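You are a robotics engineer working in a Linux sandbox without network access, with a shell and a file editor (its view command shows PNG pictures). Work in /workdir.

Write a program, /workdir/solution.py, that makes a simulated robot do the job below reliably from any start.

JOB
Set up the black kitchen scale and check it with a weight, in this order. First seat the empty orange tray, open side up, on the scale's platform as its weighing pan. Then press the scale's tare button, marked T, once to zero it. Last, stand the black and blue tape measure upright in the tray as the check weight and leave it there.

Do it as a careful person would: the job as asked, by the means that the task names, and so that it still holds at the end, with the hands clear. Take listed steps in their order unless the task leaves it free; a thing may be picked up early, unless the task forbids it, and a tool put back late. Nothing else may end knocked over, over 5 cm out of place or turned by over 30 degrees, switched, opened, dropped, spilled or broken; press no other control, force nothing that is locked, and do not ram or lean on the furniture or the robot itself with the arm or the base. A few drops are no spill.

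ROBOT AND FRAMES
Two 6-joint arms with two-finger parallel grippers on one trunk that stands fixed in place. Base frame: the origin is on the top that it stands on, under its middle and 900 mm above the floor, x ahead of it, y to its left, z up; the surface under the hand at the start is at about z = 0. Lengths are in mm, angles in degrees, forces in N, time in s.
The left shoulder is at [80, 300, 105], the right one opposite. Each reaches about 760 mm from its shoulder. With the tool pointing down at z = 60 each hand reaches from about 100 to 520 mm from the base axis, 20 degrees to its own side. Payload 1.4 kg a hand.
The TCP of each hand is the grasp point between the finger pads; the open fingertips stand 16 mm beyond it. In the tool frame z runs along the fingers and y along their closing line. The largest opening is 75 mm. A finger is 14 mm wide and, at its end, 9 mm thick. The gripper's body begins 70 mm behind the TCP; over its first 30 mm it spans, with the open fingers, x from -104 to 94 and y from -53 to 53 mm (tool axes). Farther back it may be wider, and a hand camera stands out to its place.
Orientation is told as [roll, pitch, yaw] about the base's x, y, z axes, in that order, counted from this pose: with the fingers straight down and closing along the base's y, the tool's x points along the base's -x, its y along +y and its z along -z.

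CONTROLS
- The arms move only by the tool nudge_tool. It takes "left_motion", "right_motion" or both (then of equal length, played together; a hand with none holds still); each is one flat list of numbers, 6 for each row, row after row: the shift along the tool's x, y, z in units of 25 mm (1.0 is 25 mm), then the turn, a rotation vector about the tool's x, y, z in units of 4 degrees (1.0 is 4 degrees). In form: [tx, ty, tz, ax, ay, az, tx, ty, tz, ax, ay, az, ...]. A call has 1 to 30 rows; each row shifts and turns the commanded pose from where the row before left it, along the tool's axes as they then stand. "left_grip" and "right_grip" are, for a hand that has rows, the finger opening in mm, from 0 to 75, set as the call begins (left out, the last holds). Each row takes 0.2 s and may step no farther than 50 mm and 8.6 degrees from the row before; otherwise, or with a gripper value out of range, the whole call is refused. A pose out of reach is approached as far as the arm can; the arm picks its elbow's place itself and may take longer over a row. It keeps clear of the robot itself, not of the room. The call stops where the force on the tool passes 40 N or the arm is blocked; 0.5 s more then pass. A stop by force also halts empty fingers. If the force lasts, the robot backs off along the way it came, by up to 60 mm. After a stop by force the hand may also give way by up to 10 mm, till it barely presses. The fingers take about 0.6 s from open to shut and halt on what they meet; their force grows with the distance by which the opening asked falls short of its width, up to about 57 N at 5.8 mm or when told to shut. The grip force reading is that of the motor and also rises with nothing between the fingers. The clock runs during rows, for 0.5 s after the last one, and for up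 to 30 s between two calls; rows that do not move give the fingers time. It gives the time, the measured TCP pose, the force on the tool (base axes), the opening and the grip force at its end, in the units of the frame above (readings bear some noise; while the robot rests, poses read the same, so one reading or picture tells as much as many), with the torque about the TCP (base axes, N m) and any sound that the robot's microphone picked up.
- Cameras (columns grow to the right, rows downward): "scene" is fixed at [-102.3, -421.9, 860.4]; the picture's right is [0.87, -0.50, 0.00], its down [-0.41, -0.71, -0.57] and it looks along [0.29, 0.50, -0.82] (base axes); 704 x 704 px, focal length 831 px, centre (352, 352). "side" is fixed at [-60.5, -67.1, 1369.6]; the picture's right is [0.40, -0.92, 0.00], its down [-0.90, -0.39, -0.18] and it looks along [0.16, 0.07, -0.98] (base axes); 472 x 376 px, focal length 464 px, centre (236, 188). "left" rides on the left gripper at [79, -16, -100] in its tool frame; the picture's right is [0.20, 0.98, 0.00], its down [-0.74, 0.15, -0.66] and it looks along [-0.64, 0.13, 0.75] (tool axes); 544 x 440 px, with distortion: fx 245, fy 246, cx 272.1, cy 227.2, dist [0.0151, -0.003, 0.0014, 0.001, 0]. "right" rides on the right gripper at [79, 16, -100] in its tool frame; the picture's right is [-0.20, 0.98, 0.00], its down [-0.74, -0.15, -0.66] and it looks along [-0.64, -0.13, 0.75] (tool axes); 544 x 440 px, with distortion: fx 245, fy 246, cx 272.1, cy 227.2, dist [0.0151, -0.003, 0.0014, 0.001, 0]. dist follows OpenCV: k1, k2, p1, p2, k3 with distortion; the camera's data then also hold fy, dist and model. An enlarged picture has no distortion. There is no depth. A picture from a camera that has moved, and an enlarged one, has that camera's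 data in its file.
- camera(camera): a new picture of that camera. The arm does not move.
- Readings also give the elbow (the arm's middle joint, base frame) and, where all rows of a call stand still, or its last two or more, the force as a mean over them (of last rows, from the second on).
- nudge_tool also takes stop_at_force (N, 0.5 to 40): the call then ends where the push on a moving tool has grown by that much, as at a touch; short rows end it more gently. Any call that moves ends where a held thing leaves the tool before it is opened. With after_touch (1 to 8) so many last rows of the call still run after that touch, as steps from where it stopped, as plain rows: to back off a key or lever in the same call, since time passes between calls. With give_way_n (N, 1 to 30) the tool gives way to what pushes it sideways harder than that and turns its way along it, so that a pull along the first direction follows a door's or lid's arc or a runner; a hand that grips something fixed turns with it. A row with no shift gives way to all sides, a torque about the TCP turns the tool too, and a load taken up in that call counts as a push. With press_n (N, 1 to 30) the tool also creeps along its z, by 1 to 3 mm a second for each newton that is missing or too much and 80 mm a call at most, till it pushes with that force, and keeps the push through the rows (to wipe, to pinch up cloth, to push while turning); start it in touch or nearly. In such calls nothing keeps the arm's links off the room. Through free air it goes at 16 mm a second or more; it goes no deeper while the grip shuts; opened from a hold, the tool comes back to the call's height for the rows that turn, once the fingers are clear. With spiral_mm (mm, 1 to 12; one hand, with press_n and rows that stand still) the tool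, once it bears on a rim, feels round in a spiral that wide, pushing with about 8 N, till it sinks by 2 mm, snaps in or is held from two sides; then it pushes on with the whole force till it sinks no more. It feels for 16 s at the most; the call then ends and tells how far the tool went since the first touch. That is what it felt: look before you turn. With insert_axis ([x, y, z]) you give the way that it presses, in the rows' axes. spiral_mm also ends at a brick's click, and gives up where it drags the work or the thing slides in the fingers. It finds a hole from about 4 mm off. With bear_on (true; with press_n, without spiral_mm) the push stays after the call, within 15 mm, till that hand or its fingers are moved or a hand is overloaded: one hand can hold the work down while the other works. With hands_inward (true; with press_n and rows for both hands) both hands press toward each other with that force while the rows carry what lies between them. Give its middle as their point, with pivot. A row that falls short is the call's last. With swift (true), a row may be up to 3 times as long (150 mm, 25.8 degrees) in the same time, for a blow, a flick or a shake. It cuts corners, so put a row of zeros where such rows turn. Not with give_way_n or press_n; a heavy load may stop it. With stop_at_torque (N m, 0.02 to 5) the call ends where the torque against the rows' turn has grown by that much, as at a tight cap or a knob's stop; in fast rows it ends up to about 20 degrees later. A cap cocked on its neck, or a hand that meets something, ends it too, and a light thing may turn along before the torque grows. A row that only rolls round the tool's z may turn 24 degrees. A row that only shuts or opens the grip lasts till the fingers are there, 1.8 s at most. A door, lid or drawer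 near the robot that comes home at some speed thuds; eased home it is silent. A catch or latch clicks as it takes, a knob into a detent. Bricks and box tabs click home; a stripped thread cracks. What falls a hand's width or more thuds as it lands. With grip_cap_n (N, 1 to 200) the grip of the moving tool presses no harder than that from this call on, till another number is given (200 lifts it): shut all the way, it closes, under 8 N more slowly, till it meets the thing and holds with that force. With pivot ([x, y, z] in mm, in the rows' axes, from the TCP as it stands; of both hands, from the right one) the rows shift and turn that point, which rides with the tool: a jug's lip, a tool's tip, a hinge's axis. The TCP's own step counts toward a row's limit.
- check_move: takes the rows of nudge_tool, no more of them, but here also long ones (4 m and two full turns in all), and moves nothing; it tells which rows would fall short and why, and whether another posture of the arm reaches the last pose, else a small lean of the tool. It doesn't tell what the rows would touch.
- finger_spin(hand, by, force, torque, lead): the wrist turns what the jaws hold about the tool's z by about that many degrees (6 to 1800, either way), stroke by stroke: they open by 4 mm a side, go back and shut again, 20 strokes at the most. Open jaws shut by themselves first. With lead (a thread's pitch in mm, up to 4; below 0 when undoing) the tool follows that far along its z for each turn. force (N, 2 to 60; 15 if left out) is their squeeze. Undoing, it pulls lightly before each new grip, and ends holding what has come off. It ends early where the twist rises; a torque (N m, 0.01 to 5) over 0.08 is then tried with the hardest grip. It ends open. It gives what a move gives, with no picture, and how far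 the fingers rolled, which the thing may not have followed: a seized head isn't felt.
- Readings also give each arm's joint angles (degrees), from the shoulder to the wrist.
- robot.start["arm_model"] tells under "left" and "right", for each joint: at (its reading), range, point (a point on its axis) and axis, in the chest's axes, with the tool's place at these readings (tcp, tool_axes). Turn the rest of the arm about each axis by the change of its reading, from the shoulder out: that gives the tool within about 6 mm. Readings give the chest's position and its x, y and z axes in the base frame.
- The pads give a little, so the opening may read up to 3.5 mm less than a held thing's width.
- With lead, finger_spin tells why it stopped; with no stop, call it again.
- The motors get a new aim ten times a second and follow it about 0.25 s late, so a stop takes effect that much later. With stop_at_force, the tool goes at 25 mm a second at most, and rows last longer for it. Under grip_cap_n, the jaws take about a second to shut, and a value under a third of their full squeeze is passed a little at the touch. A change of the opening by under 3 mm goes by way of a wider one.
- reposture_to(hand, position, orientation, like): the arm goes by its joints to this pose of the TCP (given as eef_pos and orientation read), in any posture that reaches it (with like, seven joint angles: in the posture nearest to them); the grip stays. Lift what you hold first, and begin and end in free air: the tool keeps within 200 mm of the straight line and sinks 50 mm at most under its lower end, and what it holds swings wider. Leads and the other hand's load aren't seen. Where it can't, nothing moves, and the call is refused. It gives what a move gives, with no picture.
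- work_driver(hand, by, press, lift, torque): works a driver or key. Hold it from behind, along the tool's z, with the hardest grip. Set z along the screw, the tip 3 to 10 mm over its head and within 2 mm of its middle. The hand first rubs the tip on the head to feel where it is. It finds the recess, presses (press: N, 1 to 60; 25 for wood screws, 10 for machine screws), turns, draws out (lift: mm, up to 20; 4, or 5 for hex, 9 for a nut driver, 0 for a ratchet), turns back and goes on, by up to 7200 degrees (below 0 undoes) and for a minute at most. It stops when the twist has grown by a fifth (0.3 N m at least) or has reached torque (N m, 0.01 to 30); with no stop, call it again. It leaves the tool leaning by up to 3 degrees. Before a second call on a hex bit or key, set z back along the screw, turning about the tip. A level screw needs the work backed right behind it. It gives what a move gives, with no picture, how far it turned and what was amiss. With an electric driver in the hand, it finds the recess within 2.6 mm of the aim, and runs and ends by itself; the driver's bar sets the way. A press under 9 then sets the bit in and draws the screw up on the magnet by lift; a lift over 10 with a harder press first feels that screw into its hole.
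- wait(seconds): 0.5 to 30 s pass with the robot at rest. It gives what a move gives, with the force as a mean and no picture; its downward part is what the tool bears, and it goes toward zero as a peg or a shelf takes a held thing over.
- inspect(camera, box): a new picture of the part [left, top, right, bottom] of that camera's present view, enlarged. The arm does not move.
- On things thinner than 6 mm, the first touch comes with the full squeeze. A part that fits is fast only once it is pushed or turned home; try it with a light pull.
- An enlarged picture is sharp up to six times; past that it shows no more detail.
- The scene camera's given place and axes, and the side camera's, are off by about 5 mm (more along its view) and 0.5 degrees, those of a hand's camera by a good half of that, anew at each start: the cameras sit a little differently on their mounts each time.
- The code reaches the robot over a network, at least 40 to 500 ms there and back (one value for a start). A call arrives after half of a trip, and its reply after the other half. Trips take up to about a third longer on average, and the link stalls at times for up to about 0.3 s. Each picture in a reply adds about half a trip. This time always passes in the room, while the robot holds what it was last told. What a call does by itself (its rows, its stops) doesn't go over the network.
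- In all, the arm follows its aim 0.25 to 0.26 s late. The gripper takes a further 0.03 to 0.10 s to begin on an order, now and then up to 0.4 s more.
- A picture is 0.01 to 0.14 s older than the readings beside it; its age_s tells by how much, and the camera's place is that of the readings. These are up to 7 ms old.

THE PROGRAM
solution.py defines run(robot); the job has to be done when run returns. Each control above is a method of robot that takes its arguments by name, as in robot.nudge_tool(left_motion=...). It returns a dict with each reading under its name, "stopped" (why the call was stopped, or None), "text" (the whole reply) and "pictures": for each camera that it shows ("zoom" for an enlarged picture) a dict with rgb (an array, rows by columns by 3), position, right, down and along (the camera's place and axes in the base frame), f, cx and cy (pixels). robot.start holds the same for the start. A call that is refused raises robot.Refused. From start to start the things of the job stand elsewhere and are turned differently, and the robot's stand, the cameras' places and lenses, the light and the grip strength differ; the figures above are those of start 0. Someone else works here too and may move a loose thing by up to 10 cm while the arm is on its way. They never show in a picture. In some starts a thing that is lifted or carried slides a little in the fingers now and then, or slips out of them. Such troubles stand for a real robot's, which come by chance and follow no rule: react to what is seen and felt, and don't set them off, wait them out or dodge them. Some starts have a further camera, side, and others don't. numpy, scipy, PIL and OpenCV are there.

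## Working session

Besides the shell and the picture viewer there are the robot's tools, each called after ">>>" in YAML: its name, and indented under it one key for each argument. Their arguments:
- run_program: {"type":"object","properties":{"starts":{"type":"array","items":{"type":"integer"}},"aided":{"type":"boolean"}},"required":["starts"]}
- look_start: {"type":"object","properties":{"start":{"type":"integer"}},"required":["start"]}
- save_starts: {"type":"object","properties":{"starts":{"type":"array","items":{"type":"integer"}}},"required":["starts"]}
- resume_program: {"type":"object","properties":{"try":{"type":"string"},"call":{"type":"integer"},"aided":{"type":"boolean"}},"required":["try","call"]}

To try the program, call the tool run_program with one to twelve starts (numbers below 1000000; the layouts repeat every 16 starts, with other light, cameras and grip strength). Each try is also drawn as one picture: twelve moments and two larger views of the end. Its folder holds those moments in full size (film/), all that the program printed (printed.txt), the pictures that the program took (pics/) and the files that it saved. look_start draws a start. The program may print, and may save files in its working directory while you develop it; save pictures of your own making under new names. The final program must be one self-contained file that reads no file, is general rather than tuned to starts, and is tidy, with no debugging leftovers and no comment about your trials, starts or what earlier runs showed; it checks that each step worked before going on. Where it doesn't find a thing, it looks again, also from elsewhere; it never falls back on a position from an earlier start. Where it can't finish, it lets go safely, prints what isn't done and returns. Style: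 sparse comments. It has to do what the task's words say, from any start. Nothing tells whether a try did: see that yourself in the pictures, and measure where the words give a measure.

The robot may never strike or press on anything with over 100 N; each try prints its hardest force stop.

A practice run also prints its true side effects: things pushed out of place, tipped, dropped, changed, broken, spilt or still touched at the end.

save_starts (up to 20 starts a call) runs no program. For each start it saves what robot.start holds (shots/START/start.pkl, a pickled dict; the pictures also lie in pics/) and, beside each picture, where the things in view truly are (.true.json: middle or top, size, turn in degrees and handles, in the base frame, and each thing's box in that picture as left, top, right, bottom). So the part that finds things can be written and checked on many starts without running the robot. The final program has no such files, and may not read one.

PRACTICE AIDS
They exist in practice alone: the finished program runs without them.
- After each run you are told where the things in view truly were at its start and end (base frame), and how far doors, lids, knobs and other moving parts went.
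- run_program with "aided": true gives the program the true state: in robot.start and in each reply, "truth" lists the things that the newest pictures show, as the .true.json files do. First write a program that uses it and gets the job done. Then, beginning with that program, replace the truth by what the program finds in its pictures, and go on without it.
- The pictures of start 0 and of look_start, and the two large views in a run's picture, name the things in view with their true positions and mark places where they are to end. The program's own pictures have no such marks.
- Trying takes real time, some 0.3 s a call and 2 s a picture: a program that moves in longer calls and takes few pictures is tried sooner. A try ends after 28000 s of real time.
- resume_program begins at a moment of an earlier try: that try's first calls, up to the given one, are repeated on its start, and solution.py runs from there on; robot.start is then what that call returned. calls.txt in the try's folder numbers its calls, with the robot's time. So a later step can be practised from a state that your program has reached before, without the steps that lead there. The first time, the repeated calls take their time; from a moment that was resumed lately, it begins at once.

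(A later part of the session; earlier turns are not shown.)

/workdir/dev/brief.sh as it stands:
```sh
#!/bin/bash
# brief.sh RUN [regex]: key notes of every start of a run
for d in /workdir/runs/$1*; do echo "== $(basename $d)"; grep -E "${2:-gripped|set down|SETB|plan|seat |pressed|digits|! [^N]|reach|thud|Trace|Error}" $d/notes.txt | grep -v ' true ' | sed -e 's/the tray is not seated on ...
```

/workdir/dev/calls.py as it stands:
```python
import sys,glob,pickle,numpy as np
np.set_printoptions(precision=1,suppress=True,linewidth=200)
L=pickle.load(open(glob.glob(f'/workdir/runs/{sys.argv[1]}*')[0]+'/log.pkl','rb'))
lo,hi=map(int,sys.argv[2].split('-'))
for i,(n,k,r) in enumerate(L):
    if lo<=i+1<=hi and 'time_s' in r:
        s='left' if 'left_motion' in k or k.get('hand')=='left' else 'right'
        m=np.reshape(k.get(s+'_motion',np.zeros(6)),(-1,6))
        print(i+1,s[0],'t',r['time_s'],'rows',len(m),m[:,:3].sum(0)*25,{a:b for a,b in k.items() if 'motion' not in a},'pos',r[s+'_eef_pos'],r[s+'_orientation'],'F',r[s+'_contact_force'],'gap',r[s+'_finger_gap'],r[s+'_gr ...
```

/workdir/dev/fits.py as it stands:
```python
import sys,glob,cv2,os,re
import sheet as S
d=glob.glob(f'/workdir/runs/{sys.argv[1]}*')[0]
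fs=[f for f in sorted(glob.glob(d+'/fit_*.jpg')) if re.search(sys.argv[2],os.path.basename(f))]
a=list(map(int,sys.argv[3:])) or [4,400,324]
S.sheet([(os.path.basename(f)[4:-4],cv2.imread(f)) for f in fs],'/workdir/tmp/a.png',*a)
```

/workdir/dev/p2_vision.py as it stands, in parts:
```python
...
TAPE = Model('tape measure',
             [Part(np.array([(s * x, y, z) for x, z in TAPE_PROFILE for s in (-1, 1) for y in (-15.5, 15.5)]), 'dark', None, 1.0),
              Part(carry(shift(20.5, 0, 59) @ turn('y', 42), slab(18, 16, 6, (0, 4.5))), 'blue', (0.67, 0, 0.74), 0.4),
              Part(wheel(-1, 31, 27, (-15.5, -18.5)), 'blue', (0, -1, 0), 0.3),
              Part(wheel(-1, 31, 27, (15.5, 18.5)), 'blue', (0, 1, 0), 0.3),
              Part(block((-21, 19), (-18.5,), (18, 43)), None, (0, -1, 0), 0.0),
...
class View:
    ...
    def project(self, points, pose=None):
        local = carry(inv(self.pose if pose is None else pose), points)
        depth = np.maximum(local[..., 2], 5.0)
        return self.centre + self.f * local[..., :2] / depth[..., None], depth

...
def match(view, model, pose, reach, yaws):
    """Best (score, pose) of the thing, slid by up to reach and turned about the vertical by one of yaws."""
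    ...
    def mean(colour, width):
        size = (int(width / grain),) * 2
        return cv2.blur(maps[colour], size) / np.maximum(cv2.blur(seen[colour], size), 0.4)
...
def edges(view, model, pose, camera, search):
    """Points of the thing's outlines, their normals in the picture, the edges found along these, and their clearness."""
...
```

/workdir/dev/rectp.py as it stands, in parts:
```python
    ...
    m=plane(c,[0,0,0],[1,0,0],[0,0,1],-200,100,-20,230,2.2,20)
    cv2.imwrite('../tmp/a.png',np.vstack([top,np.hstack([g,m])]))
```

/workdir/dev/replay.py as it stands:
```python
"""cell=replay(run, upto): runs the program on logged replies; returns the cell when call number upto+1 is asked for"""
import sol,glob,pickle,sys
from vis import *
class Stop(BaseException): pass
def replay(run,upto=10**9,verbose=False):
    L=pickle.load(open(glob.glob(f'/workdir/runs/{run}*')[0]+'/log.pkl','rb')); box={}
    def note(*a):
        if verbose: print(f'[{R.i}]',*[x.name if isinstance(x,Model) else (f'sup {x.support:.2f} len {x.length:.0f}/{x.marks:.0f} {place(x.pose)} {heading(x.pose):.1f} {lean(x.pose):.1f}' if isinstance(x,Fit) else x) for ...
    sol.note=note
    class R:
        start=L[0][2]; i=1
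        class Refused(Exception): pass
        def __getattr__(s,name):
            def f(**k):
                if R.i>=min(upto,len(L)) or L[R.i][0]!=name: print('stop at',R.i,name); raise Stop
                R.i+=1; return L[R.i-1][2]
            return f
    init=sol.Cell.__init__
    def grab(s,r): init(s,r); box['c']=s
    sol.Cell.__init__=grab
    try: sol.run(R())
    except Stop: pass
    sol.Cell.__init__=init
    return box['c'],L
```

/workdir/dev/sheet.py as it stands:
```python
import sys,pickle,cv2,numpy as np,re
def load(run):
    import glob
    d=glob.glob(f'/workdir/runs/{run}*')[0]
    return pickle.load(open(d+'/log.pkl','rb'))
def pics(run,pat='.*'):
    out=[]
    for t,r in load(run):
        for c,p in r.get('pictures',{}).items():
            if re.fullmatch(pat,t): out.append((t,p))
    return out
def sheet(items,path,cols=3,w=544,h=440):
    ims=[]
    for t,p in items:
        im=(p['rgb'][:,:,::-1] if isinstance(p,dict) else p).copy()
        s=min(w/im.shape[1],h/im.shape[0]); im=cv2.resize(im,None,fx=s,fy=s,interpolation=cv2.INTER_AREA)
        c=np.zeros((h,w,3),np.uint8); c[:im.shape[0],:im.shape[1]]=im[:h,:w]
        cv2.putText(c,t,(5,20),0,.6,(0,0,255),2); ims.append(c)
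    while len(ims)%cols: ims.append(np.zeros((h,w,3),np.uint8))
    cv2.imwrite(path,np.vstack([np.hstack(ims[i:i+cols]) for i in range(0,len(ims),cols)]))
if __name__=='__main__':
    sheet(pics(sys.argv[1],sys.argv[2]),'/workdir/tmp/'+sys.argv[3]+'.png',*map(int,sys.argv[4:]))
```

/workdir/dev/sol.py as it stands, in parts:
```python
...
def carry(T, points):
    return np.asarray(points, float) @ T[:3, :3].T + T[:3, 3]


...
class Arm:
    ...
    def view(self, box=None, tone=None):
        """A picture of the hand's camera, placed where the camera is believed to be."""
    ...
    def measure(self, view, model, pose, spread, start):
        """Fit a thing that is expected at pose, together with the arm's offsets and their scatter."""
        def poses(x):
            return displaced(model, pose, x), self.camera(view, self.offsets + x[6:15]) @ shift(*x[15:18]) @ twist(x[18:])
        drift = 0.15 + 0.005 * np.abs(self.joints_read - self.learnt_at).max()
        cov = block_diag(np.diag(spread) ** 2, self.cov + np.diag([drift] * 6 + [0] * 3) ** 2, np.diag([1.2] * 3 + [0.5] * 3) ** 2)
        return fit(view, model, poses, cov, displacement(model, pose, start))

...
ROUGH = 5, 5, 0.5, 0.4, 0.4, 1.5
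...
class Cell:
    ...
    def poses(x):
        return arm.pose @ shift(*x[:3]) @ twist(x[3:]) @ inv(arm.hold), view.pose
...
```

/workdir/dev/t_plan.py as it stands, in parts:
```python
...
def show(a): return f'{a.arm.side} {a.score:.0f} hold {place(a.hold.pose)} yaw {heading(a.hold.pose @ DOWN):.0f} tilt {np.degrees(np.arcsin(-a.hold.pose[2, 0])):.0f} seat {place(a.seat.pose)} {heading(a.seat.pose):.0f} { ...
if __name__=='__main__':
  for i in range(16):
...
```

>>> run_program:
  starts: [27,43,59,41,37,46]
  aided: true

```text
start 27: the program ran to its end; ended at 211 s after 85 calls; force stops 0; side effects: none; picture: runs/014_start27/film.png
truly, at the start (base frame, mm): printed tray middle [240.0, 159.0, 15.0], turned 0.0 degrees; kitchen scale pan top [498.0, 120.0, 18.0], turned -90.0 degrees; kitchen scale tare button middle [394.0, 65.0, 19.0], slid to -0.0 (shut 0.0, open 2.0); tape measure middle [83.0, -7.0, 33.0], turned -84.0 degrees; dryer heat dial middle [432.0, 350.0, 57.0], turned to 0.0 degrees (shut 0.0, open 180.0); failed print middle [370.0, 353.0, 9.0], turned -90.0 degrees; scorched coaster middle [350.0, 265.0, 3.0], turned -82.0 degrees; cleaning cloth middle [298.0, -272.0, 1.0]; sponge middle [510.0, 248.0, 16.0]; glue stick cap middle [230.0, 280.0, 79.0], turned -90.0 degrees; glass cleaner bottle middle [480.0, -320.0, 112.0], turned 110.0 degrees; glue stick middle [230.0, 280.0, 39.0], turned -90.0 degrees; dryer start button middle [435.0, 480.0, 53.0], slid to -0.0 (shut 0.0, open 2.0); glass cleaner bottle trigger middle [490.0, -349.0, 180.0], turned to -0.0 degrees (shut 0.0, open 20.0); spool dryer middle [559.0, 410.0, 46.0], turned -90.0 degrees; printed cube middle [270.0, -135.0, 10.0], turned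 95.0 degrees
truly, at the end (base frame, mm): printed tray middle [505.0, 116.0, 33.0], turned -91.0 degrees; kitchen scale pan top [498.0, 120.0, 18.0], turned -90.0 degrees; kitchen scale tare button middle [394.0, 65.0, 19.0], slid to -0.0 (shut 0.0, open 2.0); tape measure middle [508.0, 114.0, 55.0], turned 1.0 degrees; pair of laser goggles middle [299.0, 464.0, 25.0], turned -86.0 degrees; glue stick cap middle [230.0, 280.0, 79.0], turned -90.0 degrees; clip lever middle [201.0, 337.0, 10.0], turned to -0.0 degrees (shut 0.0, open 35.0); plywood coaster middle [225.0, 580.0, 3.0], turned -87.0 degrees; binder clip middle [201.0, 334.0, 5.0], turned 10.0 degrees; glue stick middle [230.0, 280.0, 39.0], turned -90.0 degrees; failed print middle [370.0, 353.0, 9.0], turned -90.0 degrees; clip lever middle [387.0, 549.0, 10.0], turned to -0.0 degrees (shut 0.0, open 35.0); binder clip middle [384.0, 547.0, 5.0], turned -60.0 degrees; engraver mains cord middle [322.0, 661.0, 21.0]; dryer heat dial middle [432.0, 350.0, 57.0], turned to 0.0 degrees (shut 0.0, open 180.0); cleaning cloth middle [298.0, -272.0, 1.0]
truly, parts that move: kitchen scale tare button slides from 0 (shut) to 2 (open) mm: -0 at the start, -0 to -0 on the way, -0 at the end; dryer heat dial turns from 0 (shut) to 180 (open) degrees: 0 at the start, 0 to 0 on the way, 0 at the end; dryer start button slides from 0 (shut) to 2 (open) mm: -0 at the start, -0 to -0 on the way, -0 at the end; glass cleaner bottle trigger turns from 0 (shut) to 20 (open) degrees: -0 at the start, -0 to -0 on the way, -0 at the end; clip lever turns from 0 (shut) to 35 (open) degrees: -0 at the start, -0 to -0 on the way, -0 at the end; clip lever turns from 0 (shut) to 35 (open) degrees: -0 at the start, -0 to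 -0 on the way, -0 at the end; clip lever turns from 0 (shut) to 35 (open) degrees: -0 at the start, -0 to -0 on the way, -0 at the end; dryer lid turns from 0 (shut) to 100 (open) degrees: -0 at the start, -0 to -0 on the way, -0 at the end
Setback: the tape measure is not where it was.
Done.

start 43: the program ran to its end; ended at 198 s after 66 calls; force stops 0; side effects: none; picture: runs/014_start43/film.png
truly, at the start (base frame, mm): printed tray middle [240.0, 159.0, 15.0], turned 0.0 degrees; kitchen scale pan top [498.0, 120.0, 18.0], turned -90.0 degrees; kitchen scale tare button middle [394.0, 65.0, 19.0], slid to -0.0 (shut 0.0, open 2.0); tape measure middle [83.0, -7.0, 33.0], turned -84.0 degrees; dryer heat dial middle [432.0, 350.0, 57.0], turned to 0.0 degrees (shut 0.0, open 180.0); failed print middle [370.0, 353.0, 9.0], turned -90.0 degrees; scorched coaster middle [350.0, 265.0, 3.0], turned -82.0 degrees; cleaning cloth middle [298.0, -272.0, 1.0]; sponge middle [510.0, 248.0, 16.0]; glue stick cap middle [230.0, 280.0, 79.0], turned -90.0 degrees; glass cleaner bottle middle [480.0, -320.0, 112.0], turned 110.0 degrees; glue stick middle [230.0, 280.0, 39.0], turned -90.0 degrees; dryer start button middle [435.0, 480.0, 53.0], slid to -0.0 (shut 0.0, open 2.0); glass cleaner bottle trigger middle [490.0, -349.0, 180.0], turned to -0.0 degrees (shut 0.0, open 20.0); spool dryer middle [559.0, 410.0, 46.0], turned -90.0 degrees; printed cube middle [270.0, -135.0, 10.0], turned 95.0 degrees
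truly, at the end (base frame, mm): printed tray middle [504.0, 118.0, 33.0], turned -90.0 degrees; kitchen scale pan top [498.0, 120.0, 18.0], turned -90.0 degrees; kitchen scale tare button middle [394.0, 65.0, 19.0], slid to -0.0 (shut 0.0, open 2.0); tape measure middle [83.0, -7.0, 33.0], turned -84.0 degrees; pair of laser goggles middle [299.0, 464.0, 25.0], turned -86.0 degrees; glue stick cap middle [230.0, 280.0, 79.0], turned -90.0 degrees; clip lever middle [201.0, 337.0, 10.0], turned to -0.0 degrees (shut 0.0, open 35.0); plywood coaster middle [225.0, 580.0, 3.0], turned -87.0 degrees; binder clip middle [201.0, 334.0, 5.0], turned 10.0 degrees; glue stick middle [230.0, 280.0, 39.0], turned -90.0 degrees; dryer start button middle [435.0, 480.0, 53.0], slid to -0.0 (shut 0.0, open 2.0); failed print middle [370.0, 353.0, 9.0], turned -90.0 degrees; clip lever middle [387.0, 549.0, 10.0], turned to -0.0 degrees (shut 0.0, open 35.0); binder clip middle [384.0, 547.0, 5.0], turned -60.0 degrees; dryer heat dial middle [432.0, 350.0, 57.0], turned to 0.0 degrees (shut 0.0, open 180.0); engraver mains cord middle [322.0, 661.0, 21.0]
truly, parts that move: kitchen scale tare button slides from 0 (shut) to 2 (open) mm: -0 at the start, -0 to -0 on the way, -0 at the end; dryer heat dial turns from 0 (shut) to 180 (open) degrees: 0 at the start, 0 to 0 on the way, 0 at the end; dryer start button slides from 0 (shut) to 2 (open) mm: -0 at the start, -0 to -0 on the way, -0 at the end; glass cleaner bottle trigger turns from 0 (shut) to 20 (open) degrees: -0 at the start, -0 to -0 on the way, -0 at the end; clip lever turns from 0 (shut) to 35 (open) degrees: -0 at the start, -0 to -0 on the way, -0 at the end; clip lever turns from 0 (shut) to 35 (open) degrees: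 -0 at the start, -0 to -0 on the way, -0 at the end; clip lever turns from 0 (shut) to 35 (open) degrees: -0 at the start, -0 to -0 on the way, -0 at the end; dryer lid turns from 0 (shut) to 100 (open) degrees: -0 at the start, -0 to -0 on the way, -0 at the end
Setback: the tape measure is not where it was.
Setback: no way found to move the tape measure.
Setback: no way found to move the tape measure.
Setback: no way found to move the tape measure.
Setback: no way found to move the tape measure.
Setback: no way found to move the tape measure.
Setback: no way found to move the tape measure.
Setback: no way found to move the tape measure.
Setback: no way found to move the tape measure.
Setback: no way found to move the tape measure.
Setback: no way found to move the tape measure.
Setback: no way found to move the tape measure.
Setback: no way found to move the tape measure.
Setback: no way found to move the tape measure.
Setback: no way found to move the tape measure.
Setback: no way found to move the tape measure.
Setback: no way found to move the tape measure.
Setback: no way found to move the tape measure.
Not done: the tape measure does not stand in the tray.

start 59: the program ran to its end; ended at 181 s after 62 calls; force stops 0; side effects: none; picture: runs/014_start59/film.png
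truly, at the start (base frame, mm): printed tray middle [240.0, 159.0, 15.0], turned 0.0 degrees; kitchen scale pan top [498.0, 120.0, 18.0], turned -90.0 degrees; kitchen scale tare button middle [394.0, 65.0, 19.0], slid to -0.0 (shut 0.0, open 2.0); tape measure middle [83.0, -7.0, 33.0], turned -84.0 degrees; dryer heat dial middle [432.0, 350.0, 57.0], turned to 0.0 degrees (shut 0.0, open 180.0); failed print middle [370.0, 353.0, 9.0], turned -90.0 degrees; scorched coaster middle [350.0, 265.0, 3.0], turned -82.0 degrees; cleaning cloth middle [298.0, -272.0, 1.0]; sponge middle [510.0, 248.0, 16.0]; glue stick cap middle [230.0, 280.0, 79.0], turned -90.0 degrees; glass cleaner bottle middle [480.0, -320.0, 112.0], turned 110.0 degrees; glue stick middle [230.0, 280.0, 39.0], turned -90.0 degrees; dryer start button middle [435.0, 480.0, 53.0], slid to -0.0 (shut 0.0, open 2.0); glass cleaner bottle trigger middle [490.0, -349.0, 180.0], turned to -0.0 degrees (shut 0.0, open 20.0); spool dryer middle [559.0, 410.0, 46.0], turned -90.0 degrees; printed cube middle [270.0, -135.0, 10.0], turned 95.0 degrees
truly, at the end (base frame, mm): printed tray middle [504.0, 122.0, 33.0], turned -90.0 degrees; kitchen scale pan top [498.0, 120.0, 18.0], turned -90.0 degrees; kitchen scale tare button middle [394.0, 65.0, 19.0], slid to -0.0 (shut 0.0, open 2.0); tape measure middle [83.0, -7.0, 33.0], turned -84.0 degrees; pair of laser goggles middle [299.0, 464.0, 25.0], turned -86.0 degrees; glue stick cap middle [230.0, 280.0, 79.0], turned -90.0 degrees; clip lever middle [201.0, 337.0, 10.0], turned to -0.0 degrees (shut 0.0, open 35.0); plywood coaster middle [225.0, 580.0, 3.0], turned -87.0 degrees; binder clip middle [201.0, 334.0, 5.0], turned 10.0 degrees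; glue stick middle [230.0, 280.0, 39.0], turned -90.0 degrees; failed print middle [370.0, 353.0, 9.0], turned -90.0 degrees; clip lever middle [387.0, 549.0, 10.0], turned to -0.0 degrees (shut 0.0, open 35.0); binder clip middle [384.0, 547.0, 5.0], turned -60.0 degrees; dryer heat dial middle [432.0, 350.0, 57.0], turned to 0.0 degrees (shut 0.0, open 180.0); cleaning cloth middle [298.0, -272.0, 1.0]; scorched coaster middle [350.0, 265.0, 3.0], turned -82.0 degrees
truly, parts that move: kitchen scale tare button slides from 0 (shut) to 2 (open) mm: -0 at the start, -0 to -0 on the way, -0 at the end; dryer heat dial turns from 0 (shut) to 180 (open) degrees: 0 at the start, 0 to 0 on the way, 0 at the end; dryer start button slides from 0 (shut) to 2 (open) mm: -0 at the start, -0 to -0 on the way, -0 at the end; glass cleaner bottle trigger turns from 0 (shut) to 20 (open) degrees: -0 at the start, -0 to -0 on the way, -0 at the end; clip lever turns from 0 (shut) to 35 (open) degrees: -0 at the start, -0 to -0 on the way, -0 at the end; clip lever turns from 0 (shut) to 35 (open) degrees: -0 at the start, -0 to -0 on the way, -0 at the end; clip lever turns from 0 (shut) to 35 (open) degrees: -0 at the start, -0 to -0 on the way, -0 at the end; dryer lid turns from 0 (shut) to 100 (open) degrees: -0 at the start, -0 to -0 on the way, -0 at the end
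Setback: the tape measure is not where it was.
Setback: no way found to move the tape measure.
Setback: no way found to move the tape measure.
Setback: no way found to move the tape measure.
Setback: no way found to move the tape measure.
Setback: no way found to move the tape measure.
Setback: no way found to move the tape measure.
Setback: no way found to move the tape measure.
Setback: no way found to move the tape measure.
Setback: no way found to move the tape measure.
Setback: no way found to move the tape measure.
Setback: no way found to move the tape measure.
Setback: no way found to move the tape measure.
Setback: no way found to move the tape measure.
Setback: no way found to move the tape measure.
Setback: no way found to move the tape measure.
Setback: no way found to move the tape measure.
Setback: no way found to move the tape measure.
Not done: the tape measure does not stand in the tray.

start 41: the program ran to its end; ended at 189 s after 91 calls; force stops 0; side effects: none; picture: runs/014_start41/film.png
truly, at the start (base frame, mm): printed tray middle [240.0, 59.0, 15.0], turned 0.0 degrees; kitchen scale pan top [498.0, 20.0, 18.0], turned -90.0 degrees; kitchen scale tare button middle [394.0, -35.0, 19.0], slid to -0.0 (shut 0.0, open 2.0); tape measure middle [113.0, 44.0, 33.0], turned 2.0 degrees; dryer heat dial middle [432.0, 250.0, 57.0], turned to 0.0 degrees (shut 0.0, open 180.0); dryer start button middle [435.0, 380.0, 53.0], slid to -0.0 (shut 0.0, open 2.0); printed block middle [450.0, -300.0, 18.0], turned -90.0 degrees; failed print middle [370.0, 253.0, 9.0], turned -90.0 degrees; printed knob middle [350.0, -225.0, 13.0], turned 132.0 degrees; glass cleaner bottle middle [480.0, -420.0, 112.0], turned 110.0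 degrees; printed cup middle [450.0, -200.0, 38.0], turned -90.0 degrees; cleaning cloth middle [298.0, -372.0, 1.0]; spool dryer middle [559.0, 310.0, 46.0], turned -90.0 degrees; glass cleaner bottle trigger middle [490.0, -449.0, 180.0], turned to -0.0 degrees (shut 0.0, open 20.0); printed cube middle [270.0, -235.0, 10.0], turned 95.0 degrees; pair of laser goggles middle [299.0, 364.0, 25.0], turned -86.0 degrees
truly, at the end (base frame, mm): printed tray middle [506.0, 19.0, 33.0], turned -90.0 degrees; kitchen scale pan top [498.0, 20.0, 18.0], turned -90.0 degrees; kitchen scale tare button middle [394.0, -35.0, 19.0], slid to -0.0 (shut 0.0, open 2.0); tape measure middle [504.0, 22.0, 55.0], turned 164.0 degrees; plywood coaster middle [225.0, 480.0, 3.0], turned -87.0 degrees; pair of laser goggles middle [299.0, 364.0, 25.0], turned -86.0 degrees; engraver mains cord middle [322.0, 561.0, 21.0]; cleaning cloth middle [298.0, -372.0, 1.0]; clip lever middle [387.0, 449.0, 10.0], turned to -0.0 degrees (shut 0.0, open 35.0); clip lever middle [201.0, 237.0, 10.0], turned to -0.0 degrees (shut 0.0, open 35.0); binder clip middle [201.0, 234.0, 5.0], turned 10.0 degrees; dryer start button middle [435.0, 380.0, 53.0], slid to -0.0 (shut 0.0, open 2.0); printed cube middle [210.0, -235.0, 10.0], turned 58.0 degrees; glue stick cap middle [230.0, 180.0, 79.0], turned -90.0 degrees; glass cleaner bottle trigger middle [490.0, -449.0, 180.0], turned to -0.0 degrees (shut 0.0, open 20.0); printed cube middle [270.0, -235.0, 10.0], turned 95.0 degrees
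truly, parts that move: kitchen scale tare button slides from 0 (shut) to 2 (open) mm: -0 at the start, -0 to -0 on the way, -0 at the end; dryer heat dial turns from 0 (shut) to 180 (open) degrees: 0 at the start, 0 to 0 on the way, 0 at the end; dryer start button slides from 0 (shut) to 2 (open) mm: -0 at the start, -0 to -0 on the way, -0 at the end; glass cleaner bottle trigger turns from 0 (shut) to 20 (open) degrees: -0 at the start, -0 to -0 on the way, -0 at the end; clip lever turns from 0 (shut) to 35 (open) degrees: -0 at the start, -0 to -0 on the way, -0 at the end; clip lever turns from 0 (shut) to 35 (open) degrees: -0 at the start, -0 to -0 on the way, -0 at the end; dryer lid turns from 0 (shut) to 100 (open) degrees: -0 at the start, -0 to -0 on the way, -0 at the end; clip lever turns from 0 (shut) to 35 (open) degrees: -0 at the start, -0 to -0 on the way, -0 at the end
Setback: the tape measure slipped out of the fingers.
Done.

start 37: the program ran to its end; ended at 151 s after 71 calls; force stops 0; side effects: none; picture: runs/014_start37/film.png
truly, at the start (base frame, mm): printed tray middle [240.0, 109.0, 15.0], turned 0.0 degrees; kitchen scale pan top [498.0, 70.0, 18.0], turned -90.0 degrees; kitchen scale tare button middle [394.0, 15.0, 19.0], slid to -0.0 (shut 0.0, open 2.0); tape measure middle [72.0, -76.0, 33.0], turned -18.0 degrees; dryer heat dial middle [432.0, 300.0, 57.0], turned to 0.0 degrees (shut 0.0, open 180.0); failed print middle [370.0, 303.0, 9.0], turned -90.0 degrees; printed knob middle [350.0, -175.0, 13.0], turned 132.0 degrees; printed block middle [450.0, -250.0, 18.0], turned -90.0 degrees; printed cup middle [450.0, -150.0, 38.0], turned -90.0 degrees; dryer start button middle [435.0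, 430.0, 53.0], slid to -0.0 (shut 0.0, open 2.0); scorched coaster middle [350.0, 215.0, 3.0], turned -82.0 degrees; glass cleaner bottle middle [480.0, -370.0, 112.0], turned 110.0 degrees; printed cube middle [270.0, -185.0, 10.0], turned 95.0 degrees; spool dryer middle [559.0, 360.0, 46.0], turned -90.0 degrees; sponge middle [510.0, 198.0, 16.0]; cleaning cloth middle [298.0, -322.0, 1.0]
truly, at the end (base frame, mm): printed tray middle [502.0, 73.0, 33.0], turned -91.0 degrees; kitchen scale pan top [498.0, 70.0, 18.0], turned -90.0 degrees; kitchen scale tare button middle [394.0, 15.0, 19.0], slid to -0.0 (shut 0.0, open 2.0); tape measure middle [505.0, 72.0, 55.0], turned -16.0 degrees; pair of laser goggles middle [299.0, 414.0, 25.0], turned -86.0 degrees; plywood coaster middle [225.0, 530.0, 3.0], turned -87.0 degrees; clip lever middle [201.0, 287.0, 10.0], turned to -0.0 degrees (shut 0.0, open 35.0); cleaning cloth middle [298.0, -322.0, 1.0]; engraver mains cord middle [322.0, 611.0, 21.0]; binder clip middle [201.0, 284.0, 5.0], turned 10.0 degrees; glue stick cap middle [230.0, 230.0, 79.0], turned -90.0 degrees; engraver power switch middle [237.0, 705.0, 52.0], turned to -12.0 degrees (shut -12.0, open 12.0); clip lever middle [387.0, 499.0, 10.0], turned to -0.0 degrees (shut 0.0, open 35.0); binder clip middle [384.0, 497.0, 5.0], turned -60.0 degrees; glue stick middle [230.0, 230.0, 39.0], turned -90.0 degrees; dryer start button middle [435.0, 430.0, 53.0], slid to -0.0 (shut 0.0, open 2.0)
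truly, parts that move: kitchen scale tare button slides from 0 (shut) to 2 (open) mm: -0 at the start, -0 to -0 on the way, -0 at the end; dryer heat dial turns from 0 (shut) to 180 (open) degrees: 0 at the start, 0 to 0 on the way, 0 at the end; dryer start button slides from 0 (shut) to 2 (open) mm: -0 at the start, -0 to -0 on the way, -0 at the end; glass cleaner bottle trigger turns from 0 (shut) to 20 (open) degrees: -0 at the start, -0 to -0 on the way, -0 at the end; clip lever turns from 0 (shut) to 35 (open) degrees: -0 at the start, -0 to -0 on the way, -0 at the end; clip lever turns from 0 (shut) to 35 (open) degrees: -0 at the start, -0 to -0 on the way, -0 at the end; engraver power switch turns from -12 (shut) to 12 (open) degrees: -12 at the start, -12 to -12 on the way, -12 at the end; clip lever turns from 0 (shut) to 35 (open) degrees: -0 at the start, -0 to -0 on the way, -0 at the end
Done.

start 46: the program ran to its end; ended at 165 s after 79 calls; force stops 0; side effects: none; picture: runs/014_start46/film.png
truly, at the start (base frame, mm): printed tray middle [190.0, 59.0, 15.0], turned 0.0 degrees; kitchen scale pan top [448.0, 20.0, 18.0], turned -90.0 degrees; kitchen scale tare button middle [344.0, -35.0, 19.0], slid to -0.0 (shut 0.0, open 2.0); tape measure middle [17.0, -113.0, 33.0], turned 73.0 degrees; dryer heat dial middle [382.0, 250.0, 57.0], turned to 0.0 degrees (shut 0.0, open 180.0); printed cup middle [400.0, -200.0, 38.0], turned -90.0 degrees; dryer start button middle [385.0, 380.0, 53.0], slid to -0.0 (shut 0.0, open 2.0); lid middle [410.0, -100.0, 94.0], turned -90.0 degrees; printed block middle [400.0, -300.0, 18.0], turned -90.0 degrees; dryer lid middle [533.0, 310.0, 98.0], turned to -0.0 degrees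 (shut 0.0, open 100.0); printed knob middle [300.0, -225.0, 13.0], turned 132.0 degrees; spool dryer middle [509.0, 310.0, 46.0], turned -90.0 degrees; bead jar middle [410.0, -100.0, 49.0], turned -90.0 degrees; failed print middle [320.0, 253.0, 9.0], turned -90.0 degrees; bolt middle [576.0, -262.0, 119.0], turned -83.0 degrees; sponge middle [460.0, 148.0, 16.0]
truly, at the end (base frame, mm): printed tray middle [450.0, 24.0, 33.0], turned -90.0 degrees; kitchen scale pan top [448.0, 20.0, 18.0], turned -90.0 degrees; kitchen scale tare button middle [344.0, -35.0, 19.0], slid to -0.0 (shut 0.0, open 2.0); tape measure middle [457.0, 24.0, 55.0], turned 45.0 degrees; plywood coaster middle [175.0, 480.0, 3.0], turned -87.0 degrees; pair of laser goggles middle [249.0, 364.0, 25.0], turned -86.0 degrees; engraver mains cord middle [272.0, 561.0, 21.0]; cleaning cloth middle [248.0, -372.0, 1.0]; glass cleaner bottle trigger middle [440.0, -449.0, 180.0], turned to -0.0 degrees (shut 0.0, open 20.0); clip lever middle [337.0, 449.0, 10.0], turned to -0.0 degrees (shut 0.0, open 35.0); binder clip middle [334.0, 447.0, 5.0], turned -60.0 degrees; glass cleaner bottle middle [430.0, -420.0, 112.0], turned 110.0 degrees; dryer start button middle [385.0, 380.0, 53.0], slid to -0.0 (shut 0.0, open 2.0); engraver plug middle [420.0, 548.0, 48.0], turned -90.0 degrees; clip lever middle [151.0, 237.0, 10.0], turned to -0.0 degrees (shut 0.0, open 35.0); printed cube middle [160.0, -235.0, 10.0], turned 58.0 degrees
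truly, parts that move: kitchen scale tare button slides from 0 (shut) to 2 (open) mm: -0 at the start, -0 to -0 on the way, -0 at the end; dryer heat dial turns from 0 (shut) to 180 (open) degrees: 0 at the start, 0 to 0 on the way, 0 at the end; dryer start button slides from 0 (shut) to 2 (open) mm: -0 at the start, -0 to -0 on the way, -0 at the end; dryer lid turns from 0 (shut) to 100 (open) degrees: -0 at the start, -0 to -0 on the way, -0 at the end; engraver power switch turns from -12 (shut) to 12 (open) degrees: -12 at the start, -12 to -12 on the way, -12 at the end; clip lever turns from 0 (shut) to 35 (open) degrees: -0 at the start, -0 to -0 on the way, -0 at the end; engraver start button slides from 0 (shut) to 2 (open) mm: -0 at the start, -0 to -0 on the way, -0 at the end; clip lever turns from 0 (shut) to 35 (open) degrees: -0 at the start, -0 to -0 on the way, -0 at the end
Done.
```

```bash
cd /workdir/dev; for s in 27 43 59; do echo == $s; grep -E "ring|tape m|SETB" ../runs/014_start$s/notes.txt | grep -v state | uniq | sed 's/tape measure/tape/' | cut -c1-140 | head -22; done; ./brief.sh 014_start41; python3 fits.py '014_start43' 'tape' 3 426 345
```

```text
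== 27
[4] ring scene ring 0 sup 0.95 len 252/0 at [-17.1  -6.    0. ] yaw -3.2 lean 0.0
[10] fixed scene tape 0.89 sup 0.98 len 127/110 at [83.  -6.7 -0. ] yaw -83.7 lean 0.1
[11] ring side ring 0 sup 0.97 len 240/0 at [ 3.4 -0.9  0. ] yaw 1.6 lean 0.0
[49] plan left tape 1.20 hold [ 0.   4.  29.7] yaw -90 tilt 35 gap 75.0 seat [0. 0. 3.] 180 0
[53] hand left tape 3.16 sup 0.45 len 98/35 at [80.7 -6.4  0.1] yaw -83.8 lean 0.1
[53] search left tape 0.21 sup 0.52 len 120/44 at [86.8 -8.7 17. ] yaw 106.6 lean 90.0
[53] search left tape 0.38 sup 0.53 len 117/39 at [85.6 -9.4 17. ] yaw -71.4 lean 90.0
[53] search left tape 1.88 sup 0.65 len 85/0 at [ 57.2 -23.4  -0. ] yaw 173.9 lean 0.1
[53] search left tape 10.21 sup 0.55 len 121/65 at [86.5 -9.7  0.6] yaw -68.4 lean 58.7
[53] search left tape 2.41 sup 0.45 len 126/27 at [88.6 -8.  10.2] yaw 110.7 lean 75.1
[53] search left tape 1.25 sup 0.66 len 87/0 at [ 58.4 -31.5   1.7] yaw -178.6 lean 7.8
[53] SETBACK the tape is not where it was
[55] fixed scene tape 0.89 sup 0.98 len 128/110 at [83.  -6.7 -0. ] yaw -83.7 lean 0.1
[55] plan left tape -10.04 hold [ 0.   2.4 30.6] yaw 90 tilt -20 gap 75.0 seat [0. 0. 3.] 90 0
[59] hand left tape 6.07 sup 0.97 len 137/57 at [ 76.7 -10.2   0.1] yaw -84.6 lean 0.1
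[62] hand left tape 1.51 sup 1.00 len 145/57 at [ 74.1 -10.5   0. ] yaw -85.5 lean 0.0
[65] hand left tape 0.23 sup 0.97 len 132/55 at [ 72.8 -10.4  -0. ] yaw -85.5 lean 0.0
[84] hand left tape 1.71 sup 0.98 len 232/0 at [495.7 115.2  21.1] yaw 0.1 lean 0.0
== 43
[4] ring scene ring 0 sup 0.92 len 234/0 at [  1.3 -10.2   0. ] yaw 0.2 lean 0.0
[12] fixed scene tape 0.86 sup 0.92 len 152/66 at [85.  -6.3  0. ] yaw -81.8 lean 0.0
[13] ring side ring 0 sup 0.99 len 231/0 at [-1.1 -5.4  0. ] yaw 2.5 lean 0.0
[52] plan left tape 0.82 hold [ 0.   4.  29.7] yaw -90 tilt 35 gap 75.0 seat [0. 0. 3.] 180 0
[56] hand left tape 4.62 sup 0.44 len 106/26 at [82.6 -6.7  0.1] yaw -81.7 lean 0.0
[56] search left tape 0.80 sup 0.49 len 106/37 at [ 81.6 -11.   17. ] yaw -68.2 lean 90.0
[56] search left tape 1.40 sup 0.67 len 95/0 at [ 54.  -28.4  -0. ] yaw 176.4 lean 0.0
[56] search left tape 0.31 sup 0.40 len 66/46 at [ 27.9 -10.6  17. ] yaw -113.8 lean 90.0
[56] search left tape 9.63 sup 0.51 len 112/63 at [ 83.6 -12.5   1.2] yaw -65.2 lean 59.9
[56] search left tape 0.97 sup 0.65 len 92/0 at [ 54.8 -36.1  -0.2] yaw -177.5 lean 7.0
[56] search left tape 2.18 sup 0.43 len 80/52 at [37.1 -1.2 14. ] yaw -133.2 lean 82.7
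[56] SETBACK the tape is not where it was
[58] fixed scene tape 0.85 sup 0.91 len 154/66 at [84.9 -6.   0. ] yaw -81.3 lean 0.0
[58] plan left tape -10.02 hold [ 0.   2.4 30.6] yaw 90 tilt -20 gap 75.0 seat [0. 0. 3.] 90 0
[62] hand left tape 10.82 sup 0.92 len 131/51 at [ 76.2 -10.3   0.1] yaw -83.0 lean 0.1
[64] hand left tape 2.55 sup 0.99 len 144/57 at [ 73.4 -11.1   0. ] yaw -84.8 lean 0.0
[65] SETBACK no way found to move the tape
== 59
[4] ring scene ring 0 sup 0.96 len 247/0 at [-0.2 -2.7  0. ] yaw -2.4 lean 0.0
[8] fixed scene tape 0.90 sup 0.99 len 140/55 at [82.6 -6.4 -0. ] yaw -83.5 lean 0.1
[9] ring side ring 0 sup 0.98 len 216/0 at [-3. -1.  0.] yaw -0.7 lean 0.0
[47] plan left tape -1.58 hold [ 0.   4.  29.7] yaw -90 tilt 35 gap 75.0 seat [0. 0. 3.] 180 0
[51] hand left tape 4.15 sup 0.47 len 116/22 at [80.6 -6.8  0.1] yaw -83.2 lean 0.1
[51] search left tape 0.67 sup 0.53 len 114/38 at [ 79.9 -11.4  17. ] yaw -72.9 lean 90.0
[51] search left tape 1.69 sup 0.74 len 95/0 at [ 52.5 -26.8  -0. ] yaw 174.7 lean 0.0
[51] search left tape 0.47 sup 0.46 len 105/28 at [42.2  7.1 17. ] yaw -159.3 lean 90.0
[51] search left tape 10.90 sup 0.52 len 118/58 at [ 82.  -13.    0.7] yaw -69.6 lean 57.9
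[51] search left tape 1.33 sup 0.55 len 123/31 at [51.3  9.2 20.7] yaw -162.7 lean 88.8
[51] search left tape 1.11 sup 0.73 len 96/0 at [ 53.5 -36.1   0.3] yaw -175.7 lean 8.6
[51] SETBACK the tape is not where it was
[53] fixed scene tape 0.90 sup 0.99 len 140/55 at [82.6 -6.4 -0. ] yaw -83.5 lean 0.1
[53] plan left tape -10.08 hold [ 0.   2.4 30.6] yaw 90 tilt -20 gap 75.0 seat [0. 0. 3.] 90 0
[57] hand left tape 7.23 sup 0.99 len 134/58 at [74.3 -9.   0.1] yaw -84.5 lean 0.1
[60] hand left tape 1.38 sup 0.99 len 139/57 at [71.7 -9.5  0. ] yaw -85.4 lean 0.0
[61] SETBACK no way found to move the tape
== 014_start41
[18] plan left tray 21.84 hold [ -0. -53. 30.] yaw -0 tilt 20 gap 32.0 seat [16. 0. 18.] -90 0
[25] gripped 2.10 [ 1.1 -51.9 29.9]
[36] set down [3.3 2.3 2. ] [2.5, -1.8, 7.5]
[47] pressed True [397.8 -33.6 70.8] ['a touch in row 6
[51] digits [1]
[51] plan left tape 2.63 hold [ 0. 3. 30.3] yaw -90 tilt 25 gap 75.0 seat [0. 0. 3.] 165 0
[61] gripped 71.50 [ 1.2 4.6 31.1]
[62] ! stopped in row 5 (left hand): the held thing left the tool
[62] SETBACK the tape slipped out of the fingers
[66] plan left tape 28.90 hold [ 0. 0. 42.] yaw 180 tilt 30 gap 68.0 seat [0. 0. 3.] -105 0
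[74] gripped 31.70 [-1. -0. 43.2]
[86] set down [ 3.8 -1.9 3.8] [0.5, -0.9, 5.0]
```

View /workdir/tmp/a.png

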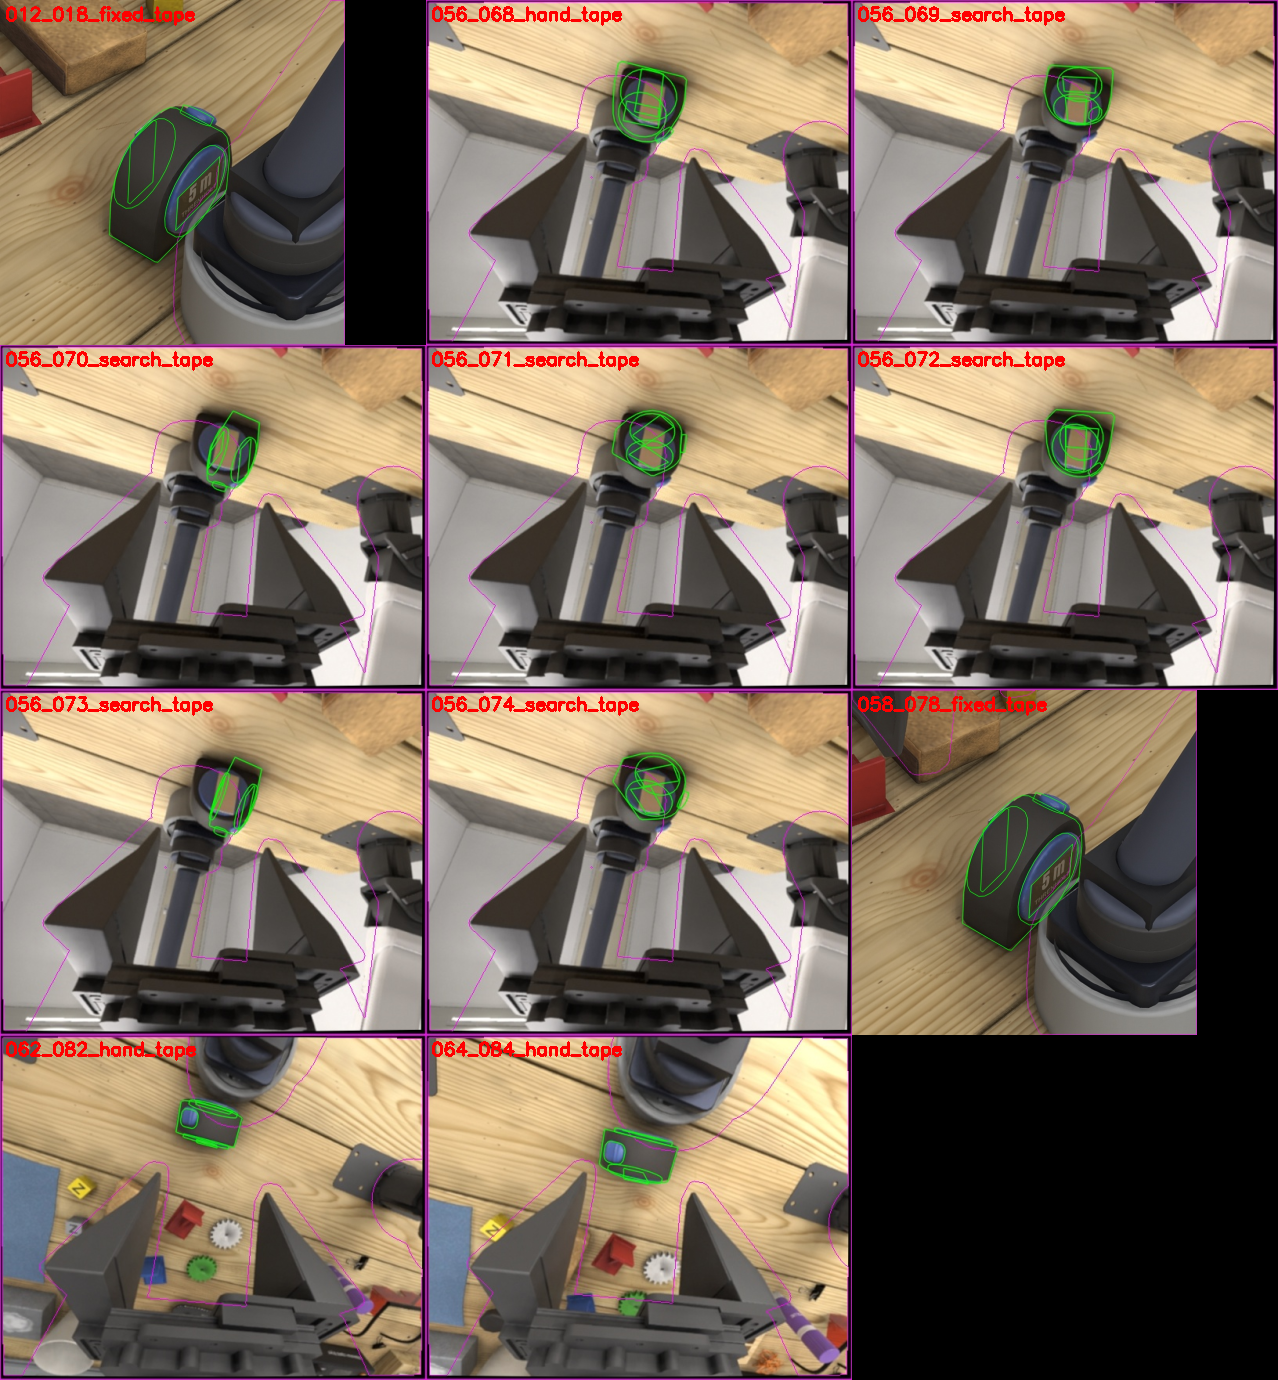

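```bash
cd /workdir/dev && python3 calls.py 014_start41 58-64; grep -E "^\[(5[0-9]|6[0-9])\]" ../runs/014_start41/notes.txt | grep -E "true|tape" | cut -c1-170 | tail -12; grep -E "plan|gripped|SETB" ../runs/009_start9/notes.txt | cut -c1-150; cat > t_x.py <<'EOF'
from replay import *
def at(run,n):
    c,L=replay(run,n-1)
    class R:
        Refused=Exception
        def camera(s,**k): return L[n-1][2]
    c.robot=R(); return c,L
def show(v,m,f,size=160):
    pts,n,t,clear,main=edges(v,m,f.pose,f.camera,5)
    uv,_=v.project(carry(f.pose,pts),f.camera); o=np.maximum(uv.mean(0).astype(int)-size//2,0); k=420/size
    im=cv2.resize(v.rgb[o[1]:o[1]+size,o[0]:o[0]+size,::-1],(420,420),interpolation=cv2.INTER_CUBIC)
    for a_,b_,cl in zip(uv,t,clear):
        cv2.circle(im,tuple(((a_-o)*k).astype(int)),1,(0,255,0),-1); cv2.circle(im,tuple(((b_-o)*k).astype(int)),2,(0,0,255) if cl>.5 else (255,255,0),-1)
    return im
if __name__=='__main__':
  ims=[]
  for run,n in (('014_start43',56),('014_start59',51),('014_start27',53)):
    c,L=at(run,n); arm=c.arms[0]; v=arm.view(); known=c.poses[TAPE]
    f=arm.measure(v,TAPE,known,ROUGH,match(v,TAPE,known,60,range(-12,13,4))[1]); print(f.support,f.x)
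    ims.append(show(v,TAPE,f))
  cv2.imwrite('../tmp/a.png',np.hstack(ims))
EOF
python3 t_x.py
```

```text
58 l t 119.2 rows 1 [ 0.1  0.8 -0.7] {} pos [110.2, 45.6, 65.9] [-2.3, -22.7, -84.9] F [1.2, 2.5, -0.8] gap 74.8 0.0 
59 l t 120.0 rows 1 [ 0.5 -0.4 -1.6] {} pos [110.4, 46.1, 67.6] [-2.3, -22.9, -84.8] F [0.3, -0.9, -0.7] gap 74.8 0.2 
60 l t 122.3 rows 7 [16.8  1.  36.7] {'stop_at_force': 16} pos [111.0, 48.7, 28.3] [-2.5, -22.9, -84.5] F [-0.9, 0.0, 2.4] gap 74.8 0.1 
61 l t 123.9 rows 4 [0. 0. 0.] {'left_grip': 0.0} pos [111.0, 48.6, 28.0] [-2.5, -22.8, -84.7] F [0.3, 1.7, 4.1] gap 71.5 52.7 
62 l t 126.6 rows 5 [-23.9  -2.3 -55.2] {} pos [109.9, 47.9, 86.9] [-2.6, -22.9, -84.9] F [0.6, -0.3, -0.4] gap 0.0 37.3 stopped in row 5 (left hand): the held thing left the tool; the commanded pose is now the measured one
63 l t 128.4 rows 4 [0. 0. 0.] {'left_grip': 75.0} pos [110.0, 47.9, 86.8] [-2.7, -22.9, -84.8] F [0.6, 1.0, 0.6] gap 75.1 0.0 
64 l t 130.1 rows 5 [  0.9  -1.9 -50.3] {} pos [109.5, 67.8, 131.6] [-2.5, -22.9, -84.7] F [-1.2, -0.1, -2.5] gap 75.1 0.0 
[53] hand left tape measure 1.18 sup 0.97 len 230/164 at [114.6  42.    0. ] yaw 3.0 lean 0.2
[55]    true ed tray [501, 22, 33] -90 0 ale pan [498, 20, 18] -90  measure [113, 44, 33] 2 1
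[55] hand left tape measure 0.96 sup 0.98 len 257/119 at [114.3  41.8   0.1] yaw 3.2 lean 0.2
[57]    true ed tray [501, 22, 33] -90 0 ale pan [498, 20, 18] -90  measure [113, 44, 33] 2 1
[57] hand left tape measure 1.30 sup 0.97 len 251/124 at [113.9  41.8   0.1] yaw 3.6 lean 0.2
[62] SETBACK the tape measure slipped out of the fingers
[66]    true ed tray [501, 22, 33] -90 0 ale pan [498, 20, 18] -90  measure [123, 42, 33] 8 1
[66] hand left tape measure 1.56 sup 0.92 len 182/132 at [126.9  39.5  -0.1] yaw 8.7 lean 0.1
[66] state ['the tape measure does not stand in the tray'] [4.1 1.9 0.1]
[66] plan left tape measure 28.90 hold [ 0.  0. 42.] yaw 180 tilt 30 gap 68.0 seat [0. 0. 3.] -105 0
[69]    true ed tray [501, 22, 33] -90 0 ale pan [498, 20, 18] -90  measure [123, 42, 33] 8 1
[69] hand left tape measure 2.30 sup 0.82 len 119/55 at [125.4  42.4   0. ] yaw 8.4 lean 0.1
[13] plan left tray 21.84 hold [ -0. -53.  30.] yaw -0 tilt 20 gap 32.0 seat [18.  0. 18.] -90 0
[20] gripped 1.80 [ -1.  -52.7  30.1]
[43] plan right tape measure 10.00 hold [ 0.  0. 42.] yaw 0 tilt -0 gap 68.0 seat [240.6  61.    0. ] -0 0
[53] gripped 31.90 [ 1.8  0.9 42. ]
[63] plan left tape measure 37.00 hold [ 0.  0. 42.] yaw 0 tilt 30 gap 68.0 seat [0. 0. 3.] 75 0
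[72] gripped 31.70 [-0.  -0.2 40.7]
[73] SETBACK the tape measure slipped out of the fingers
[77] plan left tape measure 33.18 hold [ 0.  0. 42.] yaw 0 tilt 30 gap 68.0 seat [0. 0. 3.] 75 0
[83] gripped 32.00 [-0.1  0.8 40.7]
stop at 55 camera
0.4245802 [-3.7 -0.7  0.1 -0.  -0.  -0.4  0.8  1.   0.7 -0.4  0.8  0.3  0.7 -0.3 -0.4  0.1 -0.4 -0.1  0.2  0.1 -0. ]
stop at 50 camera
0.46932593 [-2.1 -0.5  0.1  0.  -0.   0.3  0.2  1.   0.9 -0.7  0.7 -0.4  0.7 -0.2 -0.3  0.1 -0.5  0.   0.2  0.   0.1]
stop at 52 camera
0.44976482 [-2.5  0.2  0.1 -0.  -0.1 -0.1  0.5  1.   0.7 -0.4  0.5 -0.   0.6 -0.1 -0.3  0.1 -0.4 -0.   0.2  0.1 -0. ]
```

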